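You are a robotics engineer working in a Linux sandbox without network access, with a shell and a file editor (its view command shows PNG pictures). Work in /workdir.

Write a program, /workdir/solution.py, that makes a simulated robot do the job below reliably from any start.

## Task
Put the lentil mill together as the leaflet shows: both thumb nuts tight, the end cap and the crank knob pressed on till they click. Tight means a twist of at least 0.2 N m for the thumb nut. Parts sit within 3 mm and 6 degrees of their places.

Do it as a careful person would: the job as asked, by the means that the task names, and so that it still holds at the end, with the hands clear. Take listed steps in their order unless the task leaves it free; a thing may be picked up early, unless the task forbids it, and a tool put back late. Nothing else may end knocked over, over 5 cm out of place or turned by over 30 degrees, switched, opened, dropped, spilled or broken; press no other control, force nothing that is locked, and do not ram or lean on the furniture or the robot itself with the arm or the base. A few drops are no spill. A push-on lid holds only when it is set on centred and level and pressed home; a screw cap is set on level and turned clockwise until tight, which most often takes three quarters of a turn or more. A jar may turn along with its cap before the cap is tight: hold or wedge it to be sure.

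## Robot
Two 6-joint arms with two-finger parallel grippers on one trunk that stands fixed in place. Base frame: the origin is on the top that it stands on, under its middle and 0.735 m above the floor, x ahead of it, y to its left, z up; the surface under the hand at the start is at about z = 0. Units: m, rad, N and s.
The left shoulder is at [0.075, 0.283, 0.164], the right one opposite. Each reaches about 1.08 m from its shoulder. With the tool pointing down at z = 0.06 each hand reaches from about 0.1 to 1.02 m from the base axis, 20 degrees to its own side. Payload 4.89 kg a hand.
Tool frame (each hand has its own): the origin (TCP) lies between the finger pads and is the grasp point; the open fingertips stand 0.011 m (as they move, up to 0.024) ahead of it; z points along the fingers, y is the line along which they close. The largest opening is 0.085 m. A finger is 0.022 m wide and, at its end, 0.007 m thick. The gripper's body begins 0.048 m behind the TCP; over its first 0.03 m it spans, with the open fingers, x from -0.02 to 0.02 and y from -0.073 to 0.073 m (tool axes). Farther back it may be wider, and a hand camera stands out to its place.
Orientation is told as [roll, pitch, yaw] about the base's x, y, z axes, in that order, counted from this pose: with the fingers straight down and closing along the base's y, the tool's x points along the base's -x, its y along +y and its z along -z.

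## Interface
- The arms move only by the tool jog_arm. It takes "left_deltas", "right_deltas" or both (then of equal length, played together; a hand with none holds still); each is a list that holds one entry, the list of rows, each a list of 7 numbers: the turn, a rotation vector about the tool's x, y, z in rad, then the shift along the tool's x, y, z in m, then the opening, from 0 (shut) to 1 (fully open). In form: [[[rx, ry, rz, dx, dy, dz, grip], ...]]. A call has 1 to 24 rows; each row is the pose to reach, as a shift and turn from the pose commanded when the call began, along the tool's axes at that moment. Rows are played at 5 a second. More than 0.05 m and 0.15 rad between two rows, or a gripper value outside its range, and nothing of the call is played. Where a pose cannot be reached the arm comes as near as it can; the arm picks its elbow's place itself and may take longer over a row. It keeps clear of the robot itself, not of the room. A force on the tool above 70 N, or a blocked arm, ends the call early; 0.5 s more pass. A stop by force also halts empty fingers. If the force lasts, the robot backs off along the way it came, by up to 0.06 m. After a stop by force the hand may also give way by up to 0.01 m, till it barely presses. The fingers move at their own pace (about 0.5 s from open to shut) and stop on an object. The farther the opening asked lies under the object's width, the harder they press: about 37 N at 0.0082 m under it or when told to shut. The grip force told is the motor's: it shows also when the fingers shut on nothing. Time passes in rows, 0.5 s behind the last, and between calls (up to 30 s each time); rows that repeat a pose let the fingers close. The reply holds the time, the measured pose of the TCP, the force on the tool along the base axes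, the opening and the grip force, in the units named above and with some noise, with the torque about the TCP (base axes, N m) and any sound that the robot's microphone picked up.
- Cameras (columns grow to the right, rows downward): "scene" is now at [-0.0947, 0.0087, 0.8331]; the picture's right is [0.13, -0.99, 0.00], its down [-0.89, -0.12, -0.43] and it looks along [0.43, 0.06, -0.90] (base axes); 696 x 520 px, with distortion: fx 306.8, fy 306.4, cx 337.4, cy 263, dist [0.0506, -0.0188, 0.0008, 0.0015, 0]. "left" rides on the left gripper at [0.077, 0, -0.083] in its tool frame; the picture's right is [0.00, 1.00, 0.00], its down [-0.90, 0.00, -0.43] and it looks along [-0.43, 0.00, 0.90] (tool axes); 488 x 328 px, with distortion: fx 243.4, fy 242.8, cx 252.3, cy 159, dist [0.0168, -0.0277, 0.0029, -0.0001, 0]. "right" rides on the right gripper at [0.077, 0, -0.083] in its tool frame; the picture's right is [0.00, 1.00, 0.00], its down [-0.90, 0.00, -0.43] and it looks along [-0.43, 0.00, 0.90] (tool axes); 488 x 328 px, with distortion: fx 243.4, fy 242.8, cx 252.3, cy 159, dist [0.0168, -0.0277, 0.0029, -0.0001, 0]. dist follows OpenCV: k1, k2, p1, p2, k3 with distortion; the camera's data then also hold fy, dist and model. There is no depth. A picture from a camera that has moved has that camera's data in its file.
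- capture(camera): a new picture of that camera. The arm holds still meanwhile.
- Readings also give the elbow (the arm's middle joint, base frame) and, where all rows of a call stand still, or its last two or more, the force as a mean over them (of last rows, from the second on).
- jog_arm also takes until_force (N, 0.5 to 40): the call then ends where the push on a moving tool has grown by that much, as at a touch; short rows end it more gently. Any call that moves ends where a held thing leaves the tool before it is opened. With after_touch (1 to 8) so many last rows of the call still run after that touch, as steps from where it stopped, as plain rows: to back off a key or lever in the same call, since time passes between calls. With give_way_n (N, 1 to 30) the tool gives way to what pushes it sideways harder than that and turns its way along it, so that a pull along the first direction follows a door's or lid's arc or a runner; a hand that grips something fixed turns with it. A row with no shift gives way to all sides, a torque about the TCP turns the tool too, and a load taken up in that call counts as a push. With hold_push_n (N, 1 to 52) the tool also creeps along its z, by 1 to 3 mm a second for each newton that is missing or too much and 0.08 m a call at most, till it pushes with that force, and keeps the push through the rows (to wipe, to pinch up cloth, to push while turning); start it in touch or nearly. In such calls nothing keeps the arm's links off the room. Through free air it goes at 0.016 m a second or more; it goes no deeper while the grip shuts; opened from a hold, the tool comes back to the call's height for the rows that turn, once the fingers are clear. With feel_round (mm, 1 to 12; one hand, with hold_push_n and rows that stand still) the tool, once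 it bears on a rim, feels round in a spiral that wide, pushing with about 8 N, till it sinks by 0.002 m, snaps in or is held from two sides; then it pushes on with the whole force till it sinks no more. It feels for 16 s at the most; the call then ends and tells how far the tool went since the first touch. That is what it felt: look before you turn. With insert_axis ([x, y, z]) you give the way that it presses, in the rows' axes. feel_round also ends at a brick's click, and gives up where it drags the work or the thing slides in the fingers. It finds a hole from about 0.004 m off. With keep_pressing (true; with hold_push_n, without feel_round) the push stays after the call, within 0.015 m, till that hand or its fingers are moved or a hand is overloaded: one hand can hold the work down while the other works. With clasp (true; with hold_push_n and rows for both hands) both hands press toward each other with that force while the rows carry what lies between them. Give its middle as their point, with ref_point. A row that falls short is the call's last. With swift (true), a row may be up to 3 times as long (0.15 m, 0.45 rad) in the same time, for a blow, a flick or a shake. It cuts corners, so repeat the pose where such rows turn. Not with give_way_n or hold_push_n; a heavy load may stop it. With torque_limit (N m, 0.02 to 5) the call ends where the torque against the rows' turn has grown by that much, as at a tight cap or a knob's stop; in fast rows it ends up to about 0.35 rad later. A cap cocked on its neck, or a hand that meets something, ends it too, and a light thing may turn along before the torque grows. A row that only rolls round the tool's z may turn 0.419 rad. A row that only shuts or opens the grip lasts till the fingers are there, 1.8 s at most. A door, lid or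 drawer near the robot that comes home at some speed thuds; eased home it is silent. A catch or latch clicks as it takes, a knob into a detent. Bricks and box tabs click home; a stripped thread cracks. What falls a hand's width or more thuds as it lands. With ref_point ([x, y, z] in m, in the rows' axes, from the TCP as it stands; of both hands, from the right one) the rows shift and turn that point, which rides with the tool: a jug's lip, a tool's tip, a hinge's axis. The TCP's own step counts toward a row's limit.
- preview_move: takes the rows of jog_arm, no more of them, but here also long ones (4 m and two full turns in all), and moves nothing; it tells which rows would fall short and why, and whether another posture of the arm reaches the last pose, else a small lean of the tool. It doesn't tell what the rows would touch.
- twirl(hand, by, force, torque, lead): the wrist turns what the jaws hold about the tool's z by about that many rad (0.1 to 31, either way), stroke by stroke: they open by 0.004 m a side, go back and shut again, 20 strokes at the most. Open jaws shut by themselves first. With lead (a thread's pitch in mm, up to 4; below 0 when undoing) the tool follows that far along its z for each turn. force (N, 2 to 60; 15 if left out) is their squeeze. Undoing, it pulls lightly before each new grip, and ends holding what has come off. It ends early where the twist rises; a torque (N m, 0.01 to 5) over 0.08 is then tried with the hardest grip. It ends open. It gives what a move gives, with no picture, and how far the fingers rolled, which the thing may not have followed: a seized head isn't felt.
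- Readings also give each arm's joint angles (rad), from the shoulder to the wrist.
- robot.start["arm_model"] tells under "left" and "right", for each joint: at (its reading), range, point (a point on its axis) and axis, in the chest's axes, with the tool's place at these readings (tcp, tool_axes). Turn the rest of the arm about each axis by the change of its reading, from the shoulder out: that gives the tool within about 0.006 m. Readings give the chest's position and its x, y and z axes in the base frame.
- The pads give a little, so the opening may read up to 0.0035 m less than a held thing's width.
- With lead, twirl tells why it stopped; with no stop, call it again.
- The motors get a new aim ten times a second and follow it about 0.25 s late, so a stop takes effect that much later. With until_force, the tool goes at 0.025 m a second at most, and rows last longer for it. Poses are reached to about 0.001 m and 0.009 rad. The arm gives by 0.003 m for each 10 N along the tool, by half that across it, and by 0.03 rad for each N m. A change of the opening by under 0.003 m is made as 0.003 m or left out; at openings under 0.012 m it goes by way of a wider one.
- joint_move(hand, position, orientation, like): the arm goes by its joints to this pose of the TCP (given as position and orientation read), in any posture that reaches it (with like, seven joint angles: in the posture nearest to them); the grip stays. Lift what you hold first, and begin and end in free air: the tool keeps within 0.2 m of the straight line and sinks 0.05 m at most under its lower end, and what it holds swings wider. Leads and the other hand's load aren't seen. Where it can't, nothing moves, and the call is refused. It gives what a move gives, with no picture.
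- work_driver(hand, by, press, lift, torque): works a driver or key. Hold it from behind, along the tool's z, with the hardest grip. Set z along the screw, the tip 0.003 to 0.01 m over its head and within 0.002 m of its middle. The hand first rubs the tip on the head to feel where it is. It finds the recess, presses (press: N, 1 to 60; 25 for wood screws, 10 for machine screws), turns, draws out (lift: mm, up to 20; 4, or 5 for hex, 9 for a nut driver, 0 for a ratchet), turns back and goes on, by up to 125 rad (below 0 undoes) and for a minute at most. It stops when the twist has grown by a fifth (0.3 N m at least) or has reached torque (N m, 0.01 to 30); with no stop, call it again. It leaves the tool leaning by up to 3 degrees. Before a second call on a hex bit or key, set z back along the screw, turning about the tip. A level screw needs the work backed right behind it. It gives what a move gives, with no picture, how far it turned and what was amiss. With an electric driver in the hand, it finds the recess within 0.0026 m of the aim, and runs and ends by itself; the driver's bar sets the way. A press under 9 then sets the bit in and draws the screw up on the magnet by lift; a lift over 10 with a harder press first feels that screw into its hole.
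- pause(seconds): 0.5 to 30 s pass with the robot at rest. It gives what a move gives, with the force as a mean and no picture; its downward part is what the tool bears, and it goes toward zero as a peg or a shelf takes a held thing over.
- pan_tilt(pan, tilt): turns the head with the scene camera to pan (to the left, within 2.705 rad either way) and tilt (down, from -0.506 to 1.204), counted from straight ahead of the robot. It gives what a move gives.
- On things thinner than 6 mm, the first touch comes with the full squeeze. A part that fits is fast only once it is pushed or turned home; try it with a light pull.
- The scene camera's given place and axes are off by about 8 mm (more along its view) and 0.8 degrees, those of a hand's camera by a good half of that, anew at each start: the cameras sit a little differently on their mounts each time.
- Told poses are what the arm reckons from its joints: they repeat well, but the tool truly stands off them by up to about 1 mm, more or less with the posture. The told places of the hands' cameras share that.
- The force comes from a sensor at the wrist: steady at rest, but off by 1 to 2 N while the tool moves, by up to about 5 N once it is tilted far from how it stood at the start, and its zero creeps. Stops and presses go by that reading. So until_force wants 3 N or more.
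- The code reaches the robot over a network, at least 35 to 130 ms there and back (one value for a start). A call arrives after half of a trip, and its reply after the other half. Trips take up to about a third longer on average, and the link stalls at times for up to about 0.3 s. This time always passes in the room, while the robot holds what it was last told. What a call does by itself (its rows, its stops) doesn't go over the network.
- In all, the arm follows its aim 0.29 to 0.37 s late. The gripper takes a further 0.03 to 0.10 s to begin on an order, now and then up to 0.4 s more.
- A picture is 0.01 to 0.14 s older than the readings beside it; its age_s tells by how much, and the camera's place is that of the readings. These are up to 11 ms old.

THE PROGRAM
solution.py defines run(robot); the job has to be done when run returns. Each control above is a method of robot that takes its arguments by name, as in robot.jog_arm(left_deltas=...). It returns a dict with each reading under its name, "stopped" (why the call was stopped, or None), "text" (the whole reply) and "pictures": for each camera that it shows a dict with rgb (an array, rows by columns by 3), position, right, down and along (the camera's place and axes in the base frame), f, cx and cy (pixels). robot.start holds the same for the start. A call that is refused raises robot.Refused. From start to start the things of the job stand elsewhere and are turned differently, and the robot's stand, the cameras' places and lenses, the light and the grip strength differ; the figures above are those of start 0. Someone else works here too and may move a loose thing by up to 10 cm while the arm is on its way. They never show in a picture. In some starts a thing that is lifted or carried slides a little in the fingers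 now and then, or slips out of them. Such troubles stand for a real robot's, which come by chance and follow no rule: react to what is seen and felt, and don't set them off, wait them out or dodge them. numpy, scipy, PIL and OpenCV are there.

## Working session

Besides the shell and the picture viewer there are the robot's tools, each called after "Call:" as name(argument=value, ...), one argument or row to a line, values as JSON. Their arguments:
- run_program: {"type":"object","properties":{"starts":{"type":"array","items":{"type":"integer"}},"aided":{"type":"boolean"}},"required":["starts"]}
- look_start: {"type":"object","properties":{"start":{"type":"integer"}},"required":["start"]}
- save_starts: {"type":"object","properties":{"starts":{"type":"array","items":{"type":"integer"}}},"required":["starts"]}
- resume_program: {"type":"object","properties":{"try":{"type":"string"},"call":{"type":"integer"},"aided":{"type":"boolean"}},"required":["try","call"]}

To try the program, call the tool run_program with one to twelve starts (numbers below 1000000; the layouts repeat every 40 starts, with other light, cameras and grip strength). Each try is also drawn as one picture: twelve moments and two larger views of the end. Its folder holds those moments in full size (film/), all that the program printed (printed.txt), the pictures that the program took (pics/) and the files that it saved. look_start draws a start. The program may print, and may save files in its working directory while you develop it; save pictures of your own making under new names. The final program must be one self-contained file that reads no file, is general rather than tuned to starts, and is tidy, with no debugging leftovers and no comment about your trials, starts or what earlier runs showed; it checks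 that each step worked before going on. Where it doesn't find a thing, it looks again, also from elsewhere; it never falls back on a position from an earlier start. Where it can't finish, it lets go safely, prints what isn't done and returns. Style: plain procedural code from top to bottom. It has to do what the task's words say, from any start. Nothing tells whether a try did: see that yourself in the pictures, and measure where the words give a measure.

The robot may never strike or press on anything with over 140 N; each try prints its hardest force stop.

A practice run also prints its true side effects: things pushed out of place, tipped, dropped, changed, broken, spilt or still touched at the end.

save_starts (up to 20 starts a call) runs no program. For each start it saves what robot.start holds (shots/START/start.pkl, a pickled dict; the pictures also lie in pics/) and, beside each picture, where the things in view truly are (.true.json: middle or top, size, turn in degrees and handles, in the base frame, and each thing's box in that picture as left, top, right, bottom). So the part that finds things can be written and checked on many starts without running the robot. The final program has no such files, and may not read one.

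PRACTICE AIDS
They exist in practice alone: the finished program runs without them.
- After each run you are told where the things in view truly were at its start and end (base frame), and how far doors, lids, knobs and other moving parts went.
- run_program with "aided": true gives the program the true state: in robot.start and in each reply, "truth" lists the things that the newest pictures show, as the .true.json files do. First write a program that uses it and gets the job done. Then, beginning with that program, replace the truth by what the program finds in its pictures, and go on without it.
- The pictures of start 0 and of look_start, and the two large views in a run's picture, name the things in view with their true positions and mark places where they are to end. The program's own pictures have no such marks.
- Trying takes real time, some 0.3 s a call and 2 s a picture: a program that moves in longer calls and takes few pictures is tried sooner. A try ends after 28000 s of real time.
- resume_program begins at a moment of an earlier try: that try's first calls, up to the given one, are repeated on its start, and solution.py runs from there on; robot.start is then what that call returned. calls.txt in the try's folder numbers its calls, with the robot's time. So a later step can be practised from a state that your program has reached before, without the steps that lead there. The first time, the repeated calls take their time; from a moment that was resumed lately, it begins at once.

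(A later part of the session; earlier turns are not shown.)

View /workdir/pics/a.png

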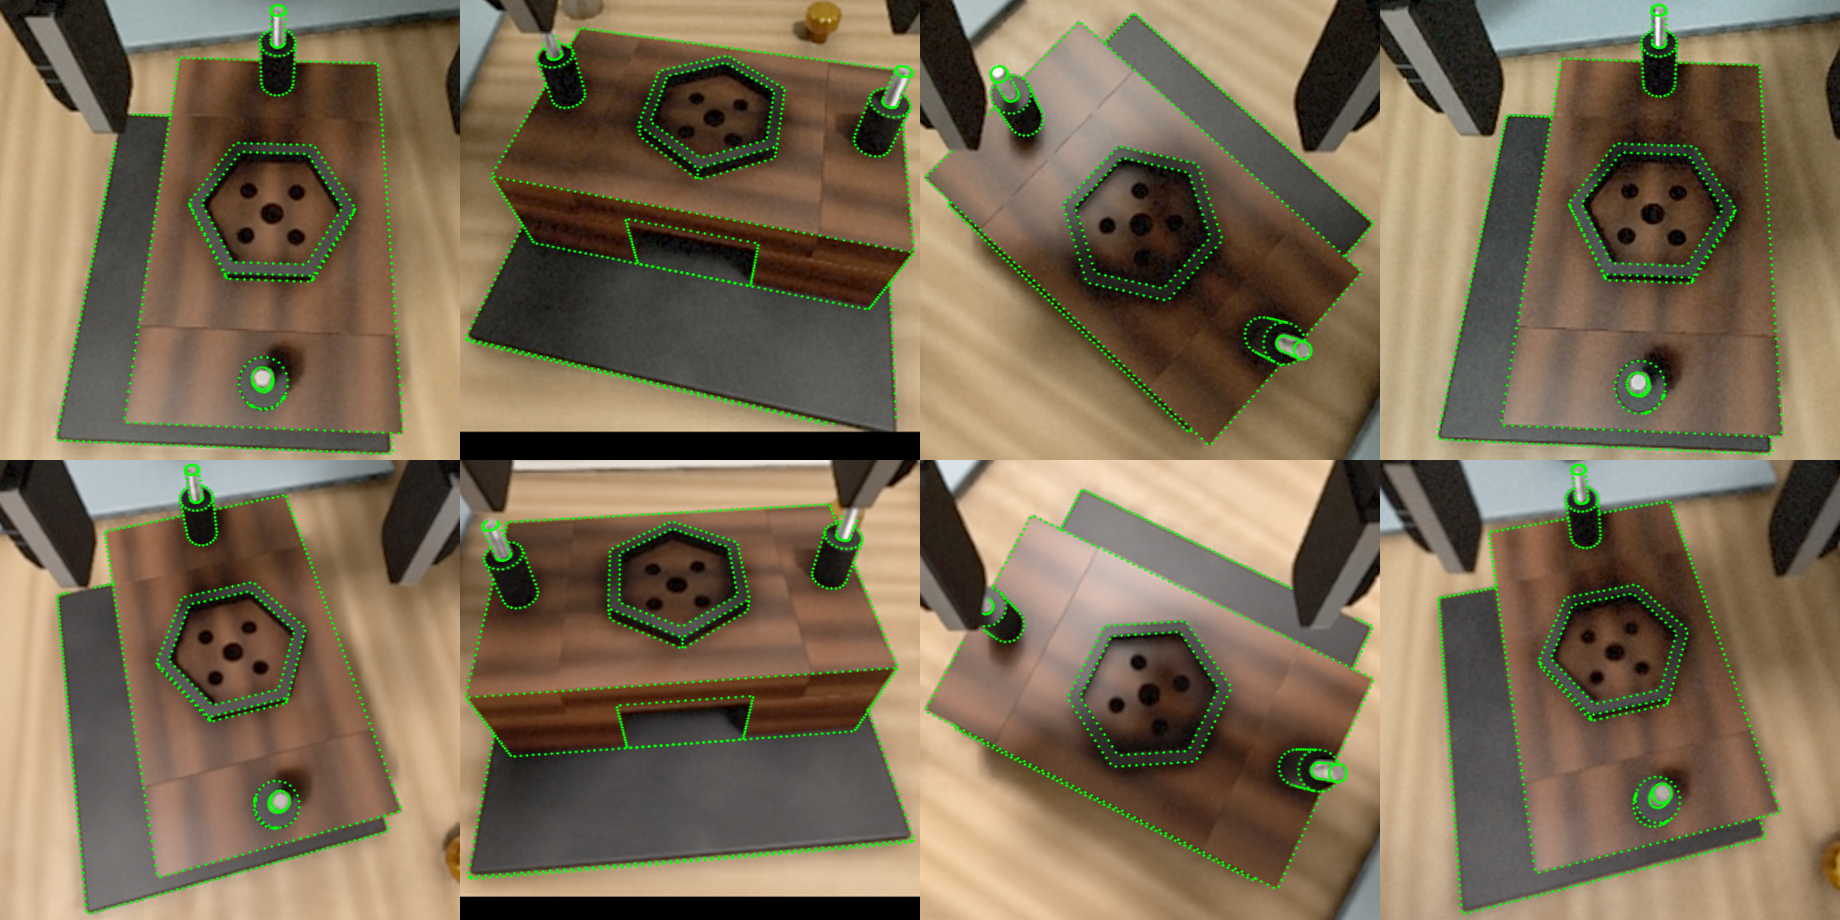

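```bash
cd /workdir && ls dev tools && wc -l dev/*.py tools/*.py
```

```text
dev:
00_head.py
10_solid.py
11_models.py
20_arm.py
25_world.py
30_move.py
40_see.py
base.py
ex1.py
ex2.py
ex3.py
kin0.py
x_data.py
x_lib.py
x_prev.py
x_survey.py

tools:
build.sh
dims.py
fitbody.py
geo.py
mont.py
mounts.pkl
off.py
tab.py
tab2.py
   95 dev/00_head.py
   80 dev/10_solid.py
   36 dev/11_models.py
  124 dev/20_arm.py
   69 dev/25_world.py
  116 dev/30_move.py
  193 dev/40_see.py
   49 dev/base.py
   19 dev/ex1.py
   28 dev/ex2.py
   21 dev/ex3.py
   10 dev/kin0.py
   55 dev/x_data.py
   27 dev/x_lib.py
   21 dev/x_prev.py
   47 dev/x_survey.py
   39 tools/dims.py
   29 tools/fitbody.py
   22 tools/geo.py
   25 tools/mont.py
   26 tools/off.py
   15 tools/tab.py
   13 tools/tab2.py
 1159 total
```

```bash
cd /workdir && cat dev/00_head.py dev/10_solid.py dev/11_models.py
```

```text
"""Assembles the lentil mill: drawer, spindle, cone, ring, hopper, nuts, sleeve, crank, knob, cap.

Every part is described by a small solid model. The models are matched to the hand cameras'
pictures to find the parts, and they serve as obstacles when grasps and routes are chosen.
Lengths are in metres unless a name or a comment says mm; a pose is a 4 x 4 matrix.
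"""
import math
from types import SimpleNamespace

import cv2
import numpy as np
from scipy import ndimage
from scipy.spatial import ConvexHull
from scipy.spatial.transform import Rotation

MM = 0.001
HANDS = ("left", "right")

# What the program knows while it runs.
now = SimpleNamespace()


class Failed(Exception):
    """A step did not work."""


# ---------------------------------------------------------------------------------------------
# Poses
# ---------------------------------------------------------------------------------------------

def shift(x=0.0, y=0.0, z=0.0):
    pose = np.eye(4)
    pose[:3, 3] = x, y, z
    return pose


def turn(axis, angle):
    """The turn about "x", "y" or "z"; an array of angles gives an array of poses."""
    angle = np.asarray(angle, float)
    i, j = {"x": (1, 2), "y": (2, 0), "z": (0, 1)}[axis]
    pose = np.broadcast_to(np.eye(4), angle.shape + (4, 4)).copy()
    pose[..., i, i] = pose[..., j, j] = np.cos(angle)
    pose[..., j, i] = np.sin(angle)
    pose[..., i, j] = -np.sin(angle)
    return pose


def nudge(step):
    """The pose of a step: a rotation vector and then a shift."""
    pose = shift(*step[3:6])
    pose[:3, :3] = Rotation.from_rotvec(step[:3]).as_matrix()
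    return pose


def inverse(pose):
    return np.linalg.inv(pose)


def step_between(start, end):
    """The turn and the shift from one pose to another, in the axes of the first."""
    change = inverse(start) @ end
    return np.r_[Rotation.from_matrix(change[:3, :3]).as_rotvec(), change[:3, 3]]


def apply(pose, points):
    return np.asarray(points) @ pose[:3, :3].T + pose[:3, 3]


def unit(vectors):
    return vectors / (np.linalg.norm(vectors, axis=-1, keepdims=True) + 1e-12)


def wrap(angle, period=2 * math.pi):
    return (angle + period / 2) % period - period / 2


def heading(pose):
    return math.atan2(pose[1, 0], pose[0, 0])


def lean(pose):
    """The angle between a pose's z and the vertical."""
    return math.acos(min(1.0, max(-1.0, pose[2, 2])))


def straight(start, end, spacing=0.01):
    """Poses along the straight way from start to end, both included."""
    step = step_between(start, end)
    count = max(1, math.ceil(max(np.linalg.norm(step[3:]), 0.2 * np.linalg.norm(step[:3])) / spacing))
    return np.array([start @ nudge(step * k / count) for k in range(count + 1)])


DOWN = turn("y", math.pi)


# ---------------------------------------------------------------------------------------------
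# Solid models. Sizes in this section are in mm.
# ---------------------------------------------------------------------------------------------

def circle(radius, x=0.0, y=0.0, sides=24, phase=0.0):
    angles = phase + np.arange(sides) * 2 * math.pi / sides
    return np.c_[x + radius * np.cos(angles), y + radius * np.sin(angles)]


def hexagon(across_flats, phase=0.0):
    return circle(across_flats / math.sqrt(3), sides=6, phase=phase)


def rectangle(x0, x1, y0, y1):
    return np.array([(x0, y0), (x1, y0), (x1, y1), (x0, y1)], float)


def level(outline, z):
    return np.c_[outline, np.full(len(outline), float(z))]


def prism(outline, z0, z1):
    return np.vstack([level(outline, z0), level(outline, z1)])


def block(x0, x1, y0, y1, z0, z1):
    return prism(rectangle(x0, x1, y0, y1), z0, z1)


def lathe(*profile, x=0.0, y=0.0):
    """A convex solid of revolution through (radius, height) pairs."""
    return np.vstack([level(circle(radius, x, y), z) for radius, z in profile])


def on_top(outline, z):
    return level(outline, z), (0, 0, 1)


def underneath(outline, z):
    return level(outline, z), (0, 0, -1)


def model(solids, marks=(), spacing=1.5, **facts):
    """A thing made of convex solids, with marks: outlines on its faces, such as rims of holes.

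    It holds points along all edges (with the normals of the two faces that meet there), the
    planes of each solid, and a box or cylinder round each solid.
    """
    edges, planes, bounds = [], [], []
    for corners in solids:
        hull = ConvexHull(corners)
        normals = hull.equations[:, :3]
        for face, (triangle, neighbours) in enumerate(zip(hull.simplices, hull.neighbors)):
            for k, neighbour in enumerate(neighbours):
                if neighbour > face and normals[face] @ normals[neighbour] < 0.9999:
                    edges.append((*corners[np.delete(triangle, k)], normals[face], normals[neighbour]))
        planes.append(np.unique(hull.equations.round(4), axis=0) * [1, 1, 1, MM])
        low, high = corners.min(axis=0), corners.max(axis=0)
        middle, half = (low + high) / 2, (high - low) / 2
        reach = np.linalg.norm((corners - middle)[:, :2], axis=1).max()
        is_round = reach < 1.17 * half[:2].min()
        bounds.append((middle * MM, (np.array([reach, reach, half[2]]) if is_round else half) * MM, is_round))
    for outline, normal in marks:
        edges += [(a, b, normal, normal) for a, b in zip(outline, np.roll(outline, 1, axis=0))]
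    start, end, first, second = np.array(edges, float).transpose(1, 0, 2)
    length = np.linalg.norm(end - start, axis=1)
    count = np.maximum(1, np.round(length / spacing)).astype(int)
    edge = np.repeat(np.arange(len(count)), count)
    share = np.concatenate([(np.arange(n) + 0.5) / n for n in count])
    bend = (first * second).sum(axis=1)
    corners = np.vstack(solids) * MM
    return SimpleNamespace(
        points=(start[edge] + share[:, None] * (end - start)[edge]) * MM, tangents=unit(end - start)[edge],
        first=first[edge], second=second[edge], sharp=((bend < 0.8) | (bend > 0.9999))[edge],
        lengths=(length / count)[edge] * MM, planes=np.vstack(planes),
        plane_starts=np.cumsum([0] + [len(p) for p in planes[:-1]]), bounds=bounds,
        corners=corners[ConvexHull(corners).vertices], middle=(corners.min(axis=0) + corners.max(axis=0)) / 2,
        radius=np.linalg.norm(np.ptp(corners, axis=0)) / 2, **facts)


# Each frame has z up as assembled. The body's x runs from stud to stud, its y away from the slot.
MODELS = {
    "body": model(
        [block(-95, 95, -105, 55, 0, 8), block(-85, 85, -50, 50, 8, 70), prism(hexagon(61, math.pi / 6), 70, 76),
         *[lathe((7.5, 70), (7.5, 96), x=x) for x in (-70, 70)],
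         *[lathe((3, 96), (3, 112), x=x) for x in (-70, 70)]],
        [on_top(hexagon(51.5, math.pi / 6), 76)], spacing=3),
    "drawer": model(
        [block(-27, 27, 0, 90, 0, 36), block(-30, 30, -6, 0, 0, 42),
         lathe((8, -24), (8, -14), y=21)[:, [0, 2, 1]]],
        [on_top(rectangle(-23, 23, 4, 86), 36)], spacing=2.5),
    "spindle": model(
        [lathe((4, 0), (4, 15)), lathe((8, 15), (8, 18)), prism(hexagon(10), 18, 110), lathe((4, 110), (4, 122))]),
    "cone": model([lathe((16.7, 0), (16.7, 5), (10, 23))], [on_top(hexagon(10.6), 23)]),
    "ring": model([prism(hexagon(50), 0, 26)], [on_top(circle(20.5), 26)]),
    "hopper": model(
        [prism([(83, 11), (10, 34), (-10, 34), (-83, 11), (-83, -11), (-10, -34), (10, -34), (83, -11)], 0, 4),
         lathe((24, 4), (34, 30), (34, 44))],
        [on_top(circle(31), 44), on_top(circle(10), 44), on_top(circle(3.3, 70), 4), on_top(circle(3.3, -70), 4)], spacing=2.5),
    "nut": model([lathe((6.5, 0), (6.5, 12)), lathe((12.5, 12), (12.5, 26.5))], [underneath(circle(3), 0)]),
    "sleeve": model([lathe((8.75, 0), (8.75, 12))], [on_top(circle(6), 12), underneath(circle(6), 0)]),
    "crank": model(
        [lathe((10, 0), (10, 10)), block(0, 75, -6, 6, 0, 6), lathe((9, 0), (9, 6), x=75), lathe((3.5, 6), (3.5, 22), x=75)],
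        [on_top(hexagon(10.6), 10)]),
    "knob": model([lathe((8, 0), (10, 20)), lathe((10, 20), (13.5, 26), (13.5, 33), (8, 40))], [underneath(circle(3.5), 0)]),
    "cap": model([lathe((8, 0), (8, 16), (5, 19))], [underneath(circle(4), 0)]),
    "board": model([block(-135, 135, -150, 150, 0, 10)], spacing=6),
    "leaflet": model([np.array([(x, y, z) for x in (-210, 210) for y, z in ((0, 0), (134, 265), (193, 0))], float)], spacing=6),
}


def model_of(name):
    """Things of one kind are named by the kind and a number, as "nut 2"."""
    return MODELS[name.split()[0]]
```

```bash
cd /workdir && cat dev/20_arm.py dev/25_world.py dev/30_move.py
```

```text
# ---------------------------------------------------------------------------------------------
# The arms: kinematics and clearance. The left arm is the mirror image of the right one.
# ---------------------------------------------------------------------------------------------

SHOULDER = np.array([0.06, -0.42, 0.164])
UPPER_ARM, FOREARM, WRIST, SIDE_STEP, HAND_LENGTH = 0.425, 0.392, 0.1, 0.134, 0.242
JOINT_LOW = np.array([-2.0, -1.5, 0.35, -1.0, 0.25, -2.95])
JOINT_HIGH = np.array([2.0, 1.8, 2.8, 4.6, 2.85, 2.95])
MIRROR = np.diag([1.0, -1.0, 1.0, 1.0])
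FULL_OPENING = 0.085


def mirrored(hand, poses):
    return MIRROR @ poses @ MIRROR if hand == "left" else poses


def link_frames(hand, joints):
    """The frames of turret, upper arm, forearm, wrist and tool for rows of joint angles."""
    turret = shift(*SHOULDER) @ turn("z", joints[:, 0])
    upper = turret @ turn("y", joints[:, 1])
    fore = upper @ shift(z=UPPER_ARM) @ turn("y", joints[:, 2])
    wrist = fore @ shift(0, SIDE_STEP, FOREARM) @ turn("y", -joints[:, 3])
    tool = (wrist @ shift(x=WRIST) @ turn("x", math.pi / 2 - joints[:, 4]) @ DOWN
            @ turn("z", joints[:, 5]) @ shift(z=HAND_LENGTH))
    return [mirrored(hand, frame) for frame in (turret, upper, fore, wrist, tool)]


def joints_for(hand, poses):
    """Joint angles (elbow up, wrist unflipped) for tool poses, and which of them are in range."""
    poses = mirrored(hand, poses)
    centre = poses[:, :3, 3] - HAND_LENGTH * poses[:, :3, 2] - SHOULDER
    radius = np.maximum(np.hypot(centre[:, 0], centre[:, 1]), 1e-6)
    pan = np.arctan2(centre[:, 1], centre[:, 0]) - np.arcsin(np.minimum(1, SIDE_STEP / radius))
    local = turn("z", -pan) @ poses @ DOWN
    pitch = np.arctan2(local[:, 0, 2], local[:, 2, 2])
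    sway = np.arcsin(np.clip(-local[:, 1, 2], -1, 1))
    spin = -np.arctan2(local[:, 1, 0], local[:, 1, 1])
    out = np.sqrt(np.maximum(radius ** 2 - SIDE_STEP ** 2, 0)) - WRIST * np.cos(pitch)
    up = centre[:, 2] + WRIST * np.sin(pitch)
    bend = (out ** 2 + up ** 2 - UPPER_ARM ** 2 - FOREARM ** 2) / (2 * UPPER_ARM * FOREARM)
    elbow = np.arccos(np.clip(bend, -1, 1))
    lift = np.arctan2(out, up) - np.arctan2(FOREARM * np.sin(elbow), UPPER_ARM + FOREARM * np.cos(elbow))
    joints = np.stack([pan, lift, elbow, lift + elbow - pitch, math.pi / 2 - sway, spin], axis=1)
    fits = (radius > SIDE_STEP + 0.02) & np.all((joints > JOINT_LOW) & (joints < JOINT_HIGH), axis=1)
    return joints, fits


def beads(start, end, radius, count):
    """A row of spheres (x, y, z, radius), given in mm."""
    return np.c_[np.linspace(start, end, count), np.full(count, radius)] * MM


# Spheres round the turret, the upper arm, the forearm, the wrist and the last joint.
LINK_SPHERES = [
    np.vstack([beads((0, 0, -140), (0, 0, -140), 78, 1), beads((0, 0, -90), (0, 0, 25), 66, 4),
               beads((0, 60, 0), (0, 160, 0), 68, 3)]),
    np.vstack([beads((0, 138, 70), (0, 138, 360), 58, 7), beads((0, 155, 425), (0, 0, 425), 68, 4)]),
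    np.vstack([beads((0, 7, 70), (0, 7, 340), 46, 8), beads((0, -20, 392), (0, 60, 392), 46, 3)]),
    beads((-25, 0, 0), (50, 0, 0), 46, 3),
    beads((0, 0, -265), (0, 0, -165), 45, 4),
]
MAST_SPHERES = np.vstack([beads((0, 0, 30), (0, 0, 30), 58, 1), beads((65, 0, 95), (-70, 0, 95), 42, 4),
                          beads((5, 0, 130), (-110, 0, 800), 34, 20), beads((-110, 0, 830), (-110, 0, 830), 90, 1)])


def fingertip(opening):
    """How far the fingertips stand ahead of the tool's origin at this opening."""
    swing = 0.0377 - (FULL_OPENING - opening) / 2
    return math.sqrt(0.0572 ** 2 - swing ** 2) - 0.0325


def hand_spheres(opening):
    """Spheres round the gripper and its camera, in the tool's frame."""
    pad, tip = opening / 2 / MM, fingertip(opening) / MM
    shut = 1 - opening / FULL_OPENING
    finger = [beads((x, pad + 3.5, tip - 3.5), (x, pad + 3.5, tip - 31), 3.6, 5) for x in (-7.5, 0, 7.5)]
    finger += [beads((-11, pad + y, tip), (11, pad + y, tip), 0, 2) for y in (0, 7)]
    finger += [beads((x, pad + 8, tip - 12), (x, pad + 8, tip - 36), 6.5, 3) for x in (-5, 5)]
    finger += [beads((x, pad + 10, tip - 50), (x, 16, -64), 11, 4) for x in (-8, 8)]
    finger += [beads((0, pad + 22, tip - 52), (0, 58 - 6 * shut, -82 + 20 * shut), 12, 4)]
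    finger = np.vstack(finger)
    body = [beads((0, -18, -68), (0, 18, -68), 21, 3), beads((0, -24, -92), (0, 24, -92), 22, 2),
            beads((0, 0, -128), (0, 0, -128), 42, 1), beads((24, -12, -110), (24, 12, -110), 16, 2),
            beads((-42, -8, -100), (-42, 8, -100), 22, 2), beads((80, -9, -98), (80, 9, -98), 19, 2),
            beads((45, 0, -118), (62, 0, -108), 11, 2)]
    return np.vstack([finger, finger * [1, -1, 1, 1], *body])


def placed(frames, spheres):
    """The spheres as they lie for each of the frames."""
    centres = spheres[:, :3] @ frames[:, :3, :3].transpose(0, 2, 1) + frames[:, None, :3, 3]
    return np.concatenate([centres, np.broadcast_to(spheres[:, 3:], centres.shape[:2] + (1,))], axis=2)


def arm_spheres(hand, joints):
    side = [1, -1 if hand == "left" else 1, 1, 1]
    return [placed(frame, spheres * side) for frame, spheres in zip(link_frames(hand, joints), LINK_SPHERES)]


def sphere_gap(first, second):
    """The least gap between two sets of spheres, for each row of the first."""
    a, b = first[..., :3], second[..., :3]
    square = (a * a).sum(-1)[:, :, None] + (b * b).sum(-1)[:, None, :] - 2 * a @ b.transpose(0, 2, 1)
    return (np.sqrt(np.maximum(square, 0)) - first[:, :, None, 3] - second[:, None, :, 3]).min(axis=(1, 2))


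def robot_gap(hand, joints, poses):
    """How far the arm stays from itself, from the mast and from the other arm."""
    turret, upper, fore, wrist, last = arm_spheres(hand, joints)
    gripper = placed(poses, hand_spheres(FULL_OPENING)[COARSE_HAND])
    far_end = np.concatenate([wrist, last, gripper], axis=1)
    other = other_hand(hand)
    others = [*arm_spheres(other, joint_angles(other)[None]),
              placed(tool_pose(other)[None], hand_spheres(FULL_OPENING)[COARSE_HAND])]
    moving = np.concatenate([upper, fore, far_end], axis=1)
    return np.min([sphere_gap(far_end, np.concatenate([turret, upper], axis=1)) - 0.024,
                   sphere_gap(gripper, fore) - 0.028,
                   sphere_gap(moving, MAST_SPHERES[None]),
                   sphere_gap(moving, np.concatenate(others, axis=1)) - 0.03], axis=0)


COARSE_HAND = hand_spheres(FULL_OPENING)[:, 3] > 0.005


# ---------------------------------------------------------------------------------------------
# Clearance from the room and from the things on the table
# ---------------------------------------------------------------------------------------------

def bound_gap(points, half, is_round):
    """The distance of points from a box or an upright cylinder that is centred on the origin."""
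    if is_round:
        outside = np.stack([np.hypot(points[..., 0], points[..., 1]) - half[0], np.abs(points[..., 2]) - half[2]], -1)
    else:
        outside = np.abs(points) - half
    return np.linalg.norm(np.maximum(outside, 0), axis=-1) + np.minimum(outside.max(axis=-1), 0)


def thing_gap(spheres, name, pose):
    """The least gap between each row of spheres and one thing, told exactly up to 5 cm."""
    shape = model_of(name)
    points = apply(inverse(pose), spheres[..., :3])
    near = np.linalg.norm(points - shape.middle, axis=-1) - spheres[..., 3] < shape.radius + 0.05
    gap = np.full(near.shape, 0.05)
    if near.any():
        points = points[near]
        if len(shape.bounds) == 1 and not shape.bounds[0][2]:
            distance = (points @ shape.planes[:, :3].T + shape.planes[:, 3]).max(axis=1)
        else:
            distance = np.min([bound_gap(points - middle, half, is_round)
                               for middle, half, is_round in shape.bounds], axis=0)
        gap[near] = distance - spheres[..., 3][near]
    return gap.min(axis=1)


def room_gap(spheres, skip=()):
    """The least gap between each row of spheres and the table, the walls and the things."""
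    x, y, z, radius = np.moveaxis(spheres, -1, 0)
    gaps = [(np.minimum(z, np.minimum(now.back_wall - x, now.left_wall - y)) - radius).min(axis=1)]
    gaps += [thing_gap(spheres, name, pose) for name, pose in now.things.items() if name not in skip]
    return np.min(gaps, axis=0)


def load_spheres(name):
    """Points all over a part, as spheres without a radius."""
    shape = model_of(name)
    points = shape.points[::max(1, len(shape.points) // 120)]
    return np.c_[points, np.zeros(len(points))]


def arm_gap(hand, poses):
    """How much room the arm behind the gripper has to spare at each pose; -1 if out of reach."""
    joints, fits = joints_for(hand, poses)
    gap = np.full(len(poses), -1.0)
    if fits.any():
        links = np.concatenate(arm_spheres(hand, joints[fits])[1:], axis=1)
        gap[fits] = np.minimum(robot_gap(hand, joints[fits], poses[fits]), room_gap(links) - 0.01)
    return gap


def hand_gap(poses, opening, skip=()):
    return room_gap(placed(poses, hand_spheres(opening)), skip)


def gap_at(hand, poses, skip=()):
    """The least gap of the hand and its load at each pose; negative also where the arm cannot go."""
    gap = hand_gap(poses, now.opening[hand], skip)
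    if now.load[hand]:
        name, in_hand = now.load[hand]
        gap = np.minimum(gap, room_gap(placed(poses @ in_hand, load_spheres(name)), skip))
    spare = arm_gap(hand, poses)
    return np.where(spare < 0, np.minimum(spare, gap), gap)


# ---------------------------------------------------------------------------------------------
# Moving
# ---------------------------------------------------------------------------------------------

def other_hand(hand):
    return "left" if hand == "right" else "right"


def tool_pose(hand):
    pose = shift(*now.reading[hand + "_position"])
    pose[:3, :3] = Rotation.from_euler("xyz", now.reading[hand + "_orientation"]).as_matrix()
    return pose @ DOWN


def joint_angles(hand):
    return np.delete(now.reading[hand + "_joint angles"], 2)


def record(reply):
    now.reading.update(reply)
    return reply


def rows_to(hand, poses):
    start = tool_pose(hand)
    grip = min(1.0, max(0.0, now.opening[hand] / FULL_OPENING))
    return {hand + "_deltas": [[[*map(float, step_between(start, pose)), grip] for pose in poses]]}


def jog(hand, poses, **options):
    return record(now.robot.jog_arm(**rows_to(hand, poses), **options))


def follow(hand, path, speed=1.0):
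    """Moves along a finely spaced path, starting and stopping softly."""
    steps = np.array([step_between(a, b) for a, b in zip(path, path[1:])])
    joint_steps = np.abs(np.diff(joints_for(hand, path)[0], axis=0)).max(axis=1)
    cost = np.max([np.linalg.norm(steps[:, 3:], axis=1) / 0.04, np.linalg.norm(steps[:, :3], axis=1) / 0.12,
                   np.minimum(joint_steps, 0.3) / 0.2], axis=0) / speed
    clock = np.r_[0, np.cumsum(cost + 1e-9)]
    legs = math.ceil(clock[-1] / 19)
    for leg in range(legs):
        span = clock[-1] / legs
        count = math.ceil(span) + 2
        pace = np.minimum(1, np.minimum(np.arange(1, count + 1), np.arange(count, 0, -1)) / 2.0)
        moments = span * (leg + np.cumsum(pace) / pace.sum())
        where = np.interp(moments, clock, np.arange(len(clock)))
        whole = np.minimum(where.astype(int), len(steps) - 1)
        poses = [path[k] @ nudge(steps[k] * share) for k, share in zip(whole, where - whole)]
        reply = jog(hand, poses + poses[-1:])
        if reply["stopped"]:
            raise Failed(f"the {hand} arm was {reply['stopped']}")
    if np.linalg.norm(step_between(tool_pose(hand), path[-1])[3:]) > 0.008:
        raise Failed(f"the {hand} arm fell short")


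def go_straight(hand, goal, speed=1.0):
    follow(hand, straight(tool_pose(hand), goal), speed)


def by_joints(hand, start, end):
    """The tool's poses while all joints run evenly from one pose to the other."""
    first, last = joints_for(hand, np.array([start, end]))[0]
    count = max(1, math.ceil(np.abs(last - first).max() / 0.035))
    return link_frames(hand, np.linspace(first, last, count + 1))[-1]


def raised(pose, height):
    return shift(z=max(0.0, height - pose[2, 3])) @ pose


def routes(hand, start, goal):
    """Ways from start to goal, the plain ones first."""
    yield straight(start, goal)
    yield by_joints(hand, start, goal)
    for back in (0.0, 0.04):
        leave, arrive = start @ shift(z=-back), goal @ shift(z=-back)
        for height in (0.08, 0.13, 0.18, 0.23, 0.28, 0.34):
            up, over = raised(leave, height), raised(arrive, height)
            for middle in (by_joints(hand, up, over), straight(up, over)):
                yield np.concatenate([straight(start, leave), straight(leave, up), middle,
                                      straight(over, arrive), straight(arrive, goal)])
    chance = np.random.default_rng(0)
    for _ in range(120):
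        leave, arrive = [raised(pose @ shift(z=-chance.uniform(0, 0.08)), chance.uniform(0.03, 0.3))
                         for pose in (start, goal)]
        joints = joints_for(hand, np.array([leave, arrive]))[0]
        mix = chance.uniform(0, 1, 6)
        via = link_frames(hand, (mix * joints[0] + (1 - mix) * joints[1] + chance.normal(0, 0.3, 6))[None])[-1][0]
        via = raised(via, 0.15)
        yield np.concatenate([straight(start, leave), by_joints(hand, leave, via), by_joints(hand, via, arrive),
                              straight(arrive, goal)])


def is_clear(hand, path, ends):
    """Whether a path keeps its distance; near its ends it need only be as clear as they are."""
    joints, fits = joints_for(hand, path)
    if not fits[2:].all() or np.abs(np.diff(joints, axis=0)).max() > 0.3:
        return False
    way = np.r_[0, np.cumsum(np.abs(np.diff(joints, axis=0)).max(axis=1))]
    need = np.minimum(ends[0] - 0.002 + 0.08 * np.maximum(0, way - 0.1),
                      ends[1] - 0.002 + 0.08 * np.maximum(0, way[-1] - way - 0.1))
    need = np.minimum(need, 0.018)
    return all((gap_at(hand, path[k::5]) >= need[k::5]).all() for k in (0, 2, 4, 1, 3) if k < len(path))


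def travel(hand, goal):
    """Takes the tool to a pose by a way that touches nothing."""
    start = tool_pose(hand)
    ends = gap_at(hand, np.array([start, goal]))
    for path in routes(hand, start, goal):
        if is_clear(hand, path, ends):
            return follow(hand, path)
    raise Failed(f"there is no clear way for the {hand} arm")
```

```bash
cd /workdir && cat dev/40_see.py
```

```text
# ---------------------------------------------------------------------------------------------
# Seeing: matching the models' edges to pictures
# ---------------------------------------------------------------------------------------------

# A hand camera in its tool's frame: x along the picture's rows, y down its columns, z ahead.
CAMERA = shift(0.0766, 0, -0.0835) @ turn("y", -0.4445) @ turn("z", math.pi / 2)


def make_view(camera, picture):
    told = np.eye(4)
    told[:3] = np.array([picture[key] for key in ("right", "down", "along", "position")]).T
    colour = picture["rgb"].astype(np.float32)
    smooth = cv2.GaussianBlur(colour, (0, 0), 0.7)
    view = SimpleNamespace(
        camera=camera, told=told, colour=colour, lens=picture["dist"], size=np.array(colour.shape[1::-1]),
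        focal=np.array([picture["f"], picture["fy"]]), centre=np.array([picture["cx"], picture["cy"]]),
        slopes=[cv2.Sobel(smooth, cv2.CV_32F, *order, scale=1 / 8) for order in ((1, 0), (0, 1))],
        light=cv2.GaussianBlur(colour.mean(axis=2), (0, 0), 2) + 25, fingers=np.zeros((0, 4)), edge_maps=None)
    if camera in HANDS:
        spheres = hand_spheres(max(0.0, now.reading[camera + "_gripper_width"]))
        view.fingers = spheres[(spheres[:, 2] > -0.07) & (spheres[:, 3] > 0)]
        view.tool = told @ inverse(CAMERA)
    return view


def take_view(camera):
    return make_view(camera, record(now.robot.capture(camera=camera))["pictures"][camera])


def camera_pose(view):
    return view.told @ now.mount[view.camera]


def to_pixels(view, points):
    """Where points, given in the camera's frame, show in the picture."""
    k1, k2, p1, p2 = view.lens[:4]
    x, y = np.moveaxis(points[..., :2] / np.maximum(points[..., 2:], 1e-3), -1, 0)
    square = np.minimum(x * x + y * y, 2.4)
    grow = 1 + k1 * square + k2 * square ** 2
    return np.stack([x * grow + 2 * p1 * x * y + p2 * (square + 2 * x * x),
                     y * grow + p1 * (square + 2 * y * y) + 2 * p2 * x * y], axis=-1) * view.focal + view.centre


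def sample(image, pixels, method=cv2.INTER_LINEAR):
    pixels = pixels.astype(np.float32)
    return cv2.remap(image, pixels[..., 0], pixels[..., 1], method, borderMode=cv2.BORDER_REPLICATE)


def behind_solids(shape, points, eye):
    """Which points the shape hides from the eye; all are given in the shape's frame."""
    depth = points @ shape.planes[:, :3].T + shape.planes[:, 3] + 0.3 * MM
    slope = (eye - points) @ shape.planes[:, :3].T + 1e-12
    crossing = -depth / slope
    enter = np.maximum.reduceat(np.where(slope < 0, crossing, 0), shape.plane_starts, axis=1)
    leave = np.minimum.reduceat(np.where(slope > 0, crossing, 1), shape.plane_starts, axis=1)
    return (np.maximum(enter, 0) < np.minimum(leave, 1)).any(axis=1)


def in_sight(view, points):
    """Which points, given in the camera's frame, are in the picture and not behind the fingers."""
    pixels = to_pixels(view, points)
    seen = np.all((pixels > 3) & (pixels < view.size - 4), axis=1) & (points[:, 2] > 0.02)
    if len(view.fingers):
        centres = apply(inverse(CAMERA @ now.mount[view.camera]), view.fingers[:, :3])
        distance = np.linalg.norm(points, axis=1, keepdims=True)
        towards = (points / distance) @ centres.T
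        along = np.minimum(towards, distance)
        miss = (centres ** 2).sum(axis=1) - 2 * along * towards + along ** 2
        seen &= (miss > (view.fingers[:, 3] + 0.9 * MM) ** 2).all(axis=1)
    return seen


def behind_things(points, eye, skip):
    """Which points, given in the base frame, other known things hide from the eye."""
    hidden = np.zeros(len(points), bool)
    middle = points.mean(axis=0)
    spread = np.linalg.norm(points - middle, axis=1).max()
    for name, pose in now.things.items():
        shape = model_of(name)
        offset = apply(pose, shape.middle) - middle
        ray = unit(eye - middle)
        if name not in skip and np.linalg.norm(offset - max(0, offset @ ray) * ray) < shape.radius + spread:
            local = inverse(pose)
            hidden |= behind_solids(shape, apply(local, points), apply(local, eye))
    return hidden


def outline(view, shape, pose, skip=None):
    """The numbers of a shape's edge points that show when it has this pose in the camera's frame.

    Other things hide points too, but for those named in skip; with None they are left out of it.
    """
    eye = inverse(pose)[:3, 3]
    faces = [((eye - shape.points) * normals).sum(axis=1) > 0 for normals in (shape.first, shape.second)]
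    shown = np.flatnonzero(np.where(shape.sharp, faces[0] | faces[1], faces[0] ^ faces[1]))
    shown = shown[in_sight(view, apply(pose, shape.points[shown]))]
    shown = shown[~behind_solids(shape, shape.points[shown], eye)]
    if skip is not None and len(shown):
        camera = camera_pose(view)
        shown = shown[~behind_things(apply(camera @ pose, shape.points[shown]), camera[:3, 3], skip)]
    return shown


def drawn(view, shape, pose, shown):
    """The pixels of edge points, the edges' normals there, and their lengths in pixels."""
    points = shape.points[shown]
    pixels = to_pixels(view, apply(pose, points))
    run = to_pixels(view, apply(pose, points + shape.tangents[shown] * shape.lengths[shown, None])) - pixels
    return pixels, unit(run[:, ::-1] * [1, -1]), np.linalg.norm(run, axis=1)


def edge_strength(view, pixels, normals):
    """How clear an edge with these normals is at the pixels, from 0 to 1, and its plain slope."""
    across, down = (sample(slope, pixels, cv2.INTER_CUBIC) for slope in view.slopes)
    nx, ny = normals[:, None, None, 0], normals[:, None, None, 1]
    slope = np.linalg.norm(across * nx + down * ny, axis=2)
    sideways = np.linalg.norm(across * ny - down * nx, axis=2)
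    contrast = np.maximum(0, slope - sideways) / sample(view.light, pixels)
    return contrast ** 2 / (contrast ** 2 + 0.06 ** 2), slope


def find_edges(view, pixels, normals, reach):
    """For each pixel, the best edge within reach along its normal, and how clear that is."""
    offsets = np.arange(-reach - 0.5, reach + 0.6, 0.5)
    clear, slope = edge_strength(view, pixels[:, None] + offsets[:, None] * normals[:, None], normals)
    before, here, after = slope[:, :-2], slope[:, 1:-1], slope[:, 2:]
    merit = ((here >= before) & (here > after)) * clear[:, 1:-1] * np.sqrt(here)
    best = (merit * np.exp(-1.5 * (offsets[1:-1] / reach) ** 2)).argmax(axis=1)
    pick = np.arange(len(pixels)), best
    fine = 0.25 * (after - before)[pick] / np.maximum(1e-3, (2 * here - before - after)[pick])
    found = pixels + (offsets[1:-1][best] + np.clip(fine, -0.25, 0.25))[:, None] * normals
    return found, clear[:, 1:-1][pick] * (merit[pick] > 0)


def fit_edges(sightings, spread, reaches, skip=None):
    """Finds the values that bring the models' edges onto the pictures' edges.

    sightings(values) lists (view, shape, pose in that camera's frame); the values are expected
    within spread of zero. Returns them, the share of the outline that was found, and how
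    uncertain each value still is.
    """
    spread = np.asarray(spread, float)
    values, share, doubt = np.zeros(len(spread)), 0.0, spread
    for reach in reaches:
        matches = []
        for view, shape, pose in sightings(values):
            shown = outline(view, shape, pose, skip)
            if len(shown) < 8:
                matches.append(None)
                continue
            pixels, normals, lengths = drawn(view, shape, pose, shown)
            matches.append((shown, normals, np.minimum(lengths, 6), *find_edges(view, pixels, normals, reach)))
        if not any(matches):
            return values, 0.0, spread
        lengths, clear = (np.concatenate([match[k] for match in matches if match]) for k in (2, 4))

        def misses(values):
            return np.concatenate([
                ((to_pixels(view, apply(pose, shape.points[match[0]])) - match[3]) * match[1]).sum(axis=1)
                for (view, shape, pose), match in zip(sightings(values), matches) if match])

        miss = misses(values)
        jacobian = np.array([misses(values + 0.001 * step) - miss for step in np.diag(spread)]).T / 0.001
        change = np.zeros(len(spread))
        for scale in np.geomspace(reach, max(0.35, reach / 5), 5):
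            weight = 0.5 * lengths * clear / (1 + ((miss + jacobian @ change) / scale) ** 2) ** 2
            normal = (jacobian.T * weight) @ jacobian + np.eye(len(spread))
            change = -np.linalg.solve(normal, (jacobian.T * weight) @ miss + values / spread)
        values = values + change * spread
        share = (lengths * clear * np.exp(-(miss + jacobian @ change) ** 2 / 1.0)).sum() / lengths.sum()
        doubt = np.sqrt(np.diag(np.linalg.inv(normal))) * spread
    return values, share, doubt


def moved(shape, pose, step):
    """The pose after a step in the base's axes that turns about the shape's middle."""
    middle = apply(pose, shape.middle)
    return shift(*middle) @ nudge(step) @ shift(*-middle) @ pose


def refine(name, pose, views, spread, reaches=(4, 3, 2, 1.5)):
    """The pose of a thing that suits the views best, and the share of its outline that shows."""
    shape = model_of(name)
    cameras = [inverse(camera_pose(view)) for view in views]

    def sightings(step):
        trial = moved(shape, pose, step)
        return [(view, shape, camera @ trial) for view, camera in zip(views, cameras)]

    step, share, _ = fit_edges(sightings, spread, reaches, skip=[name])
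    return moved(shape, pose, step), share
```

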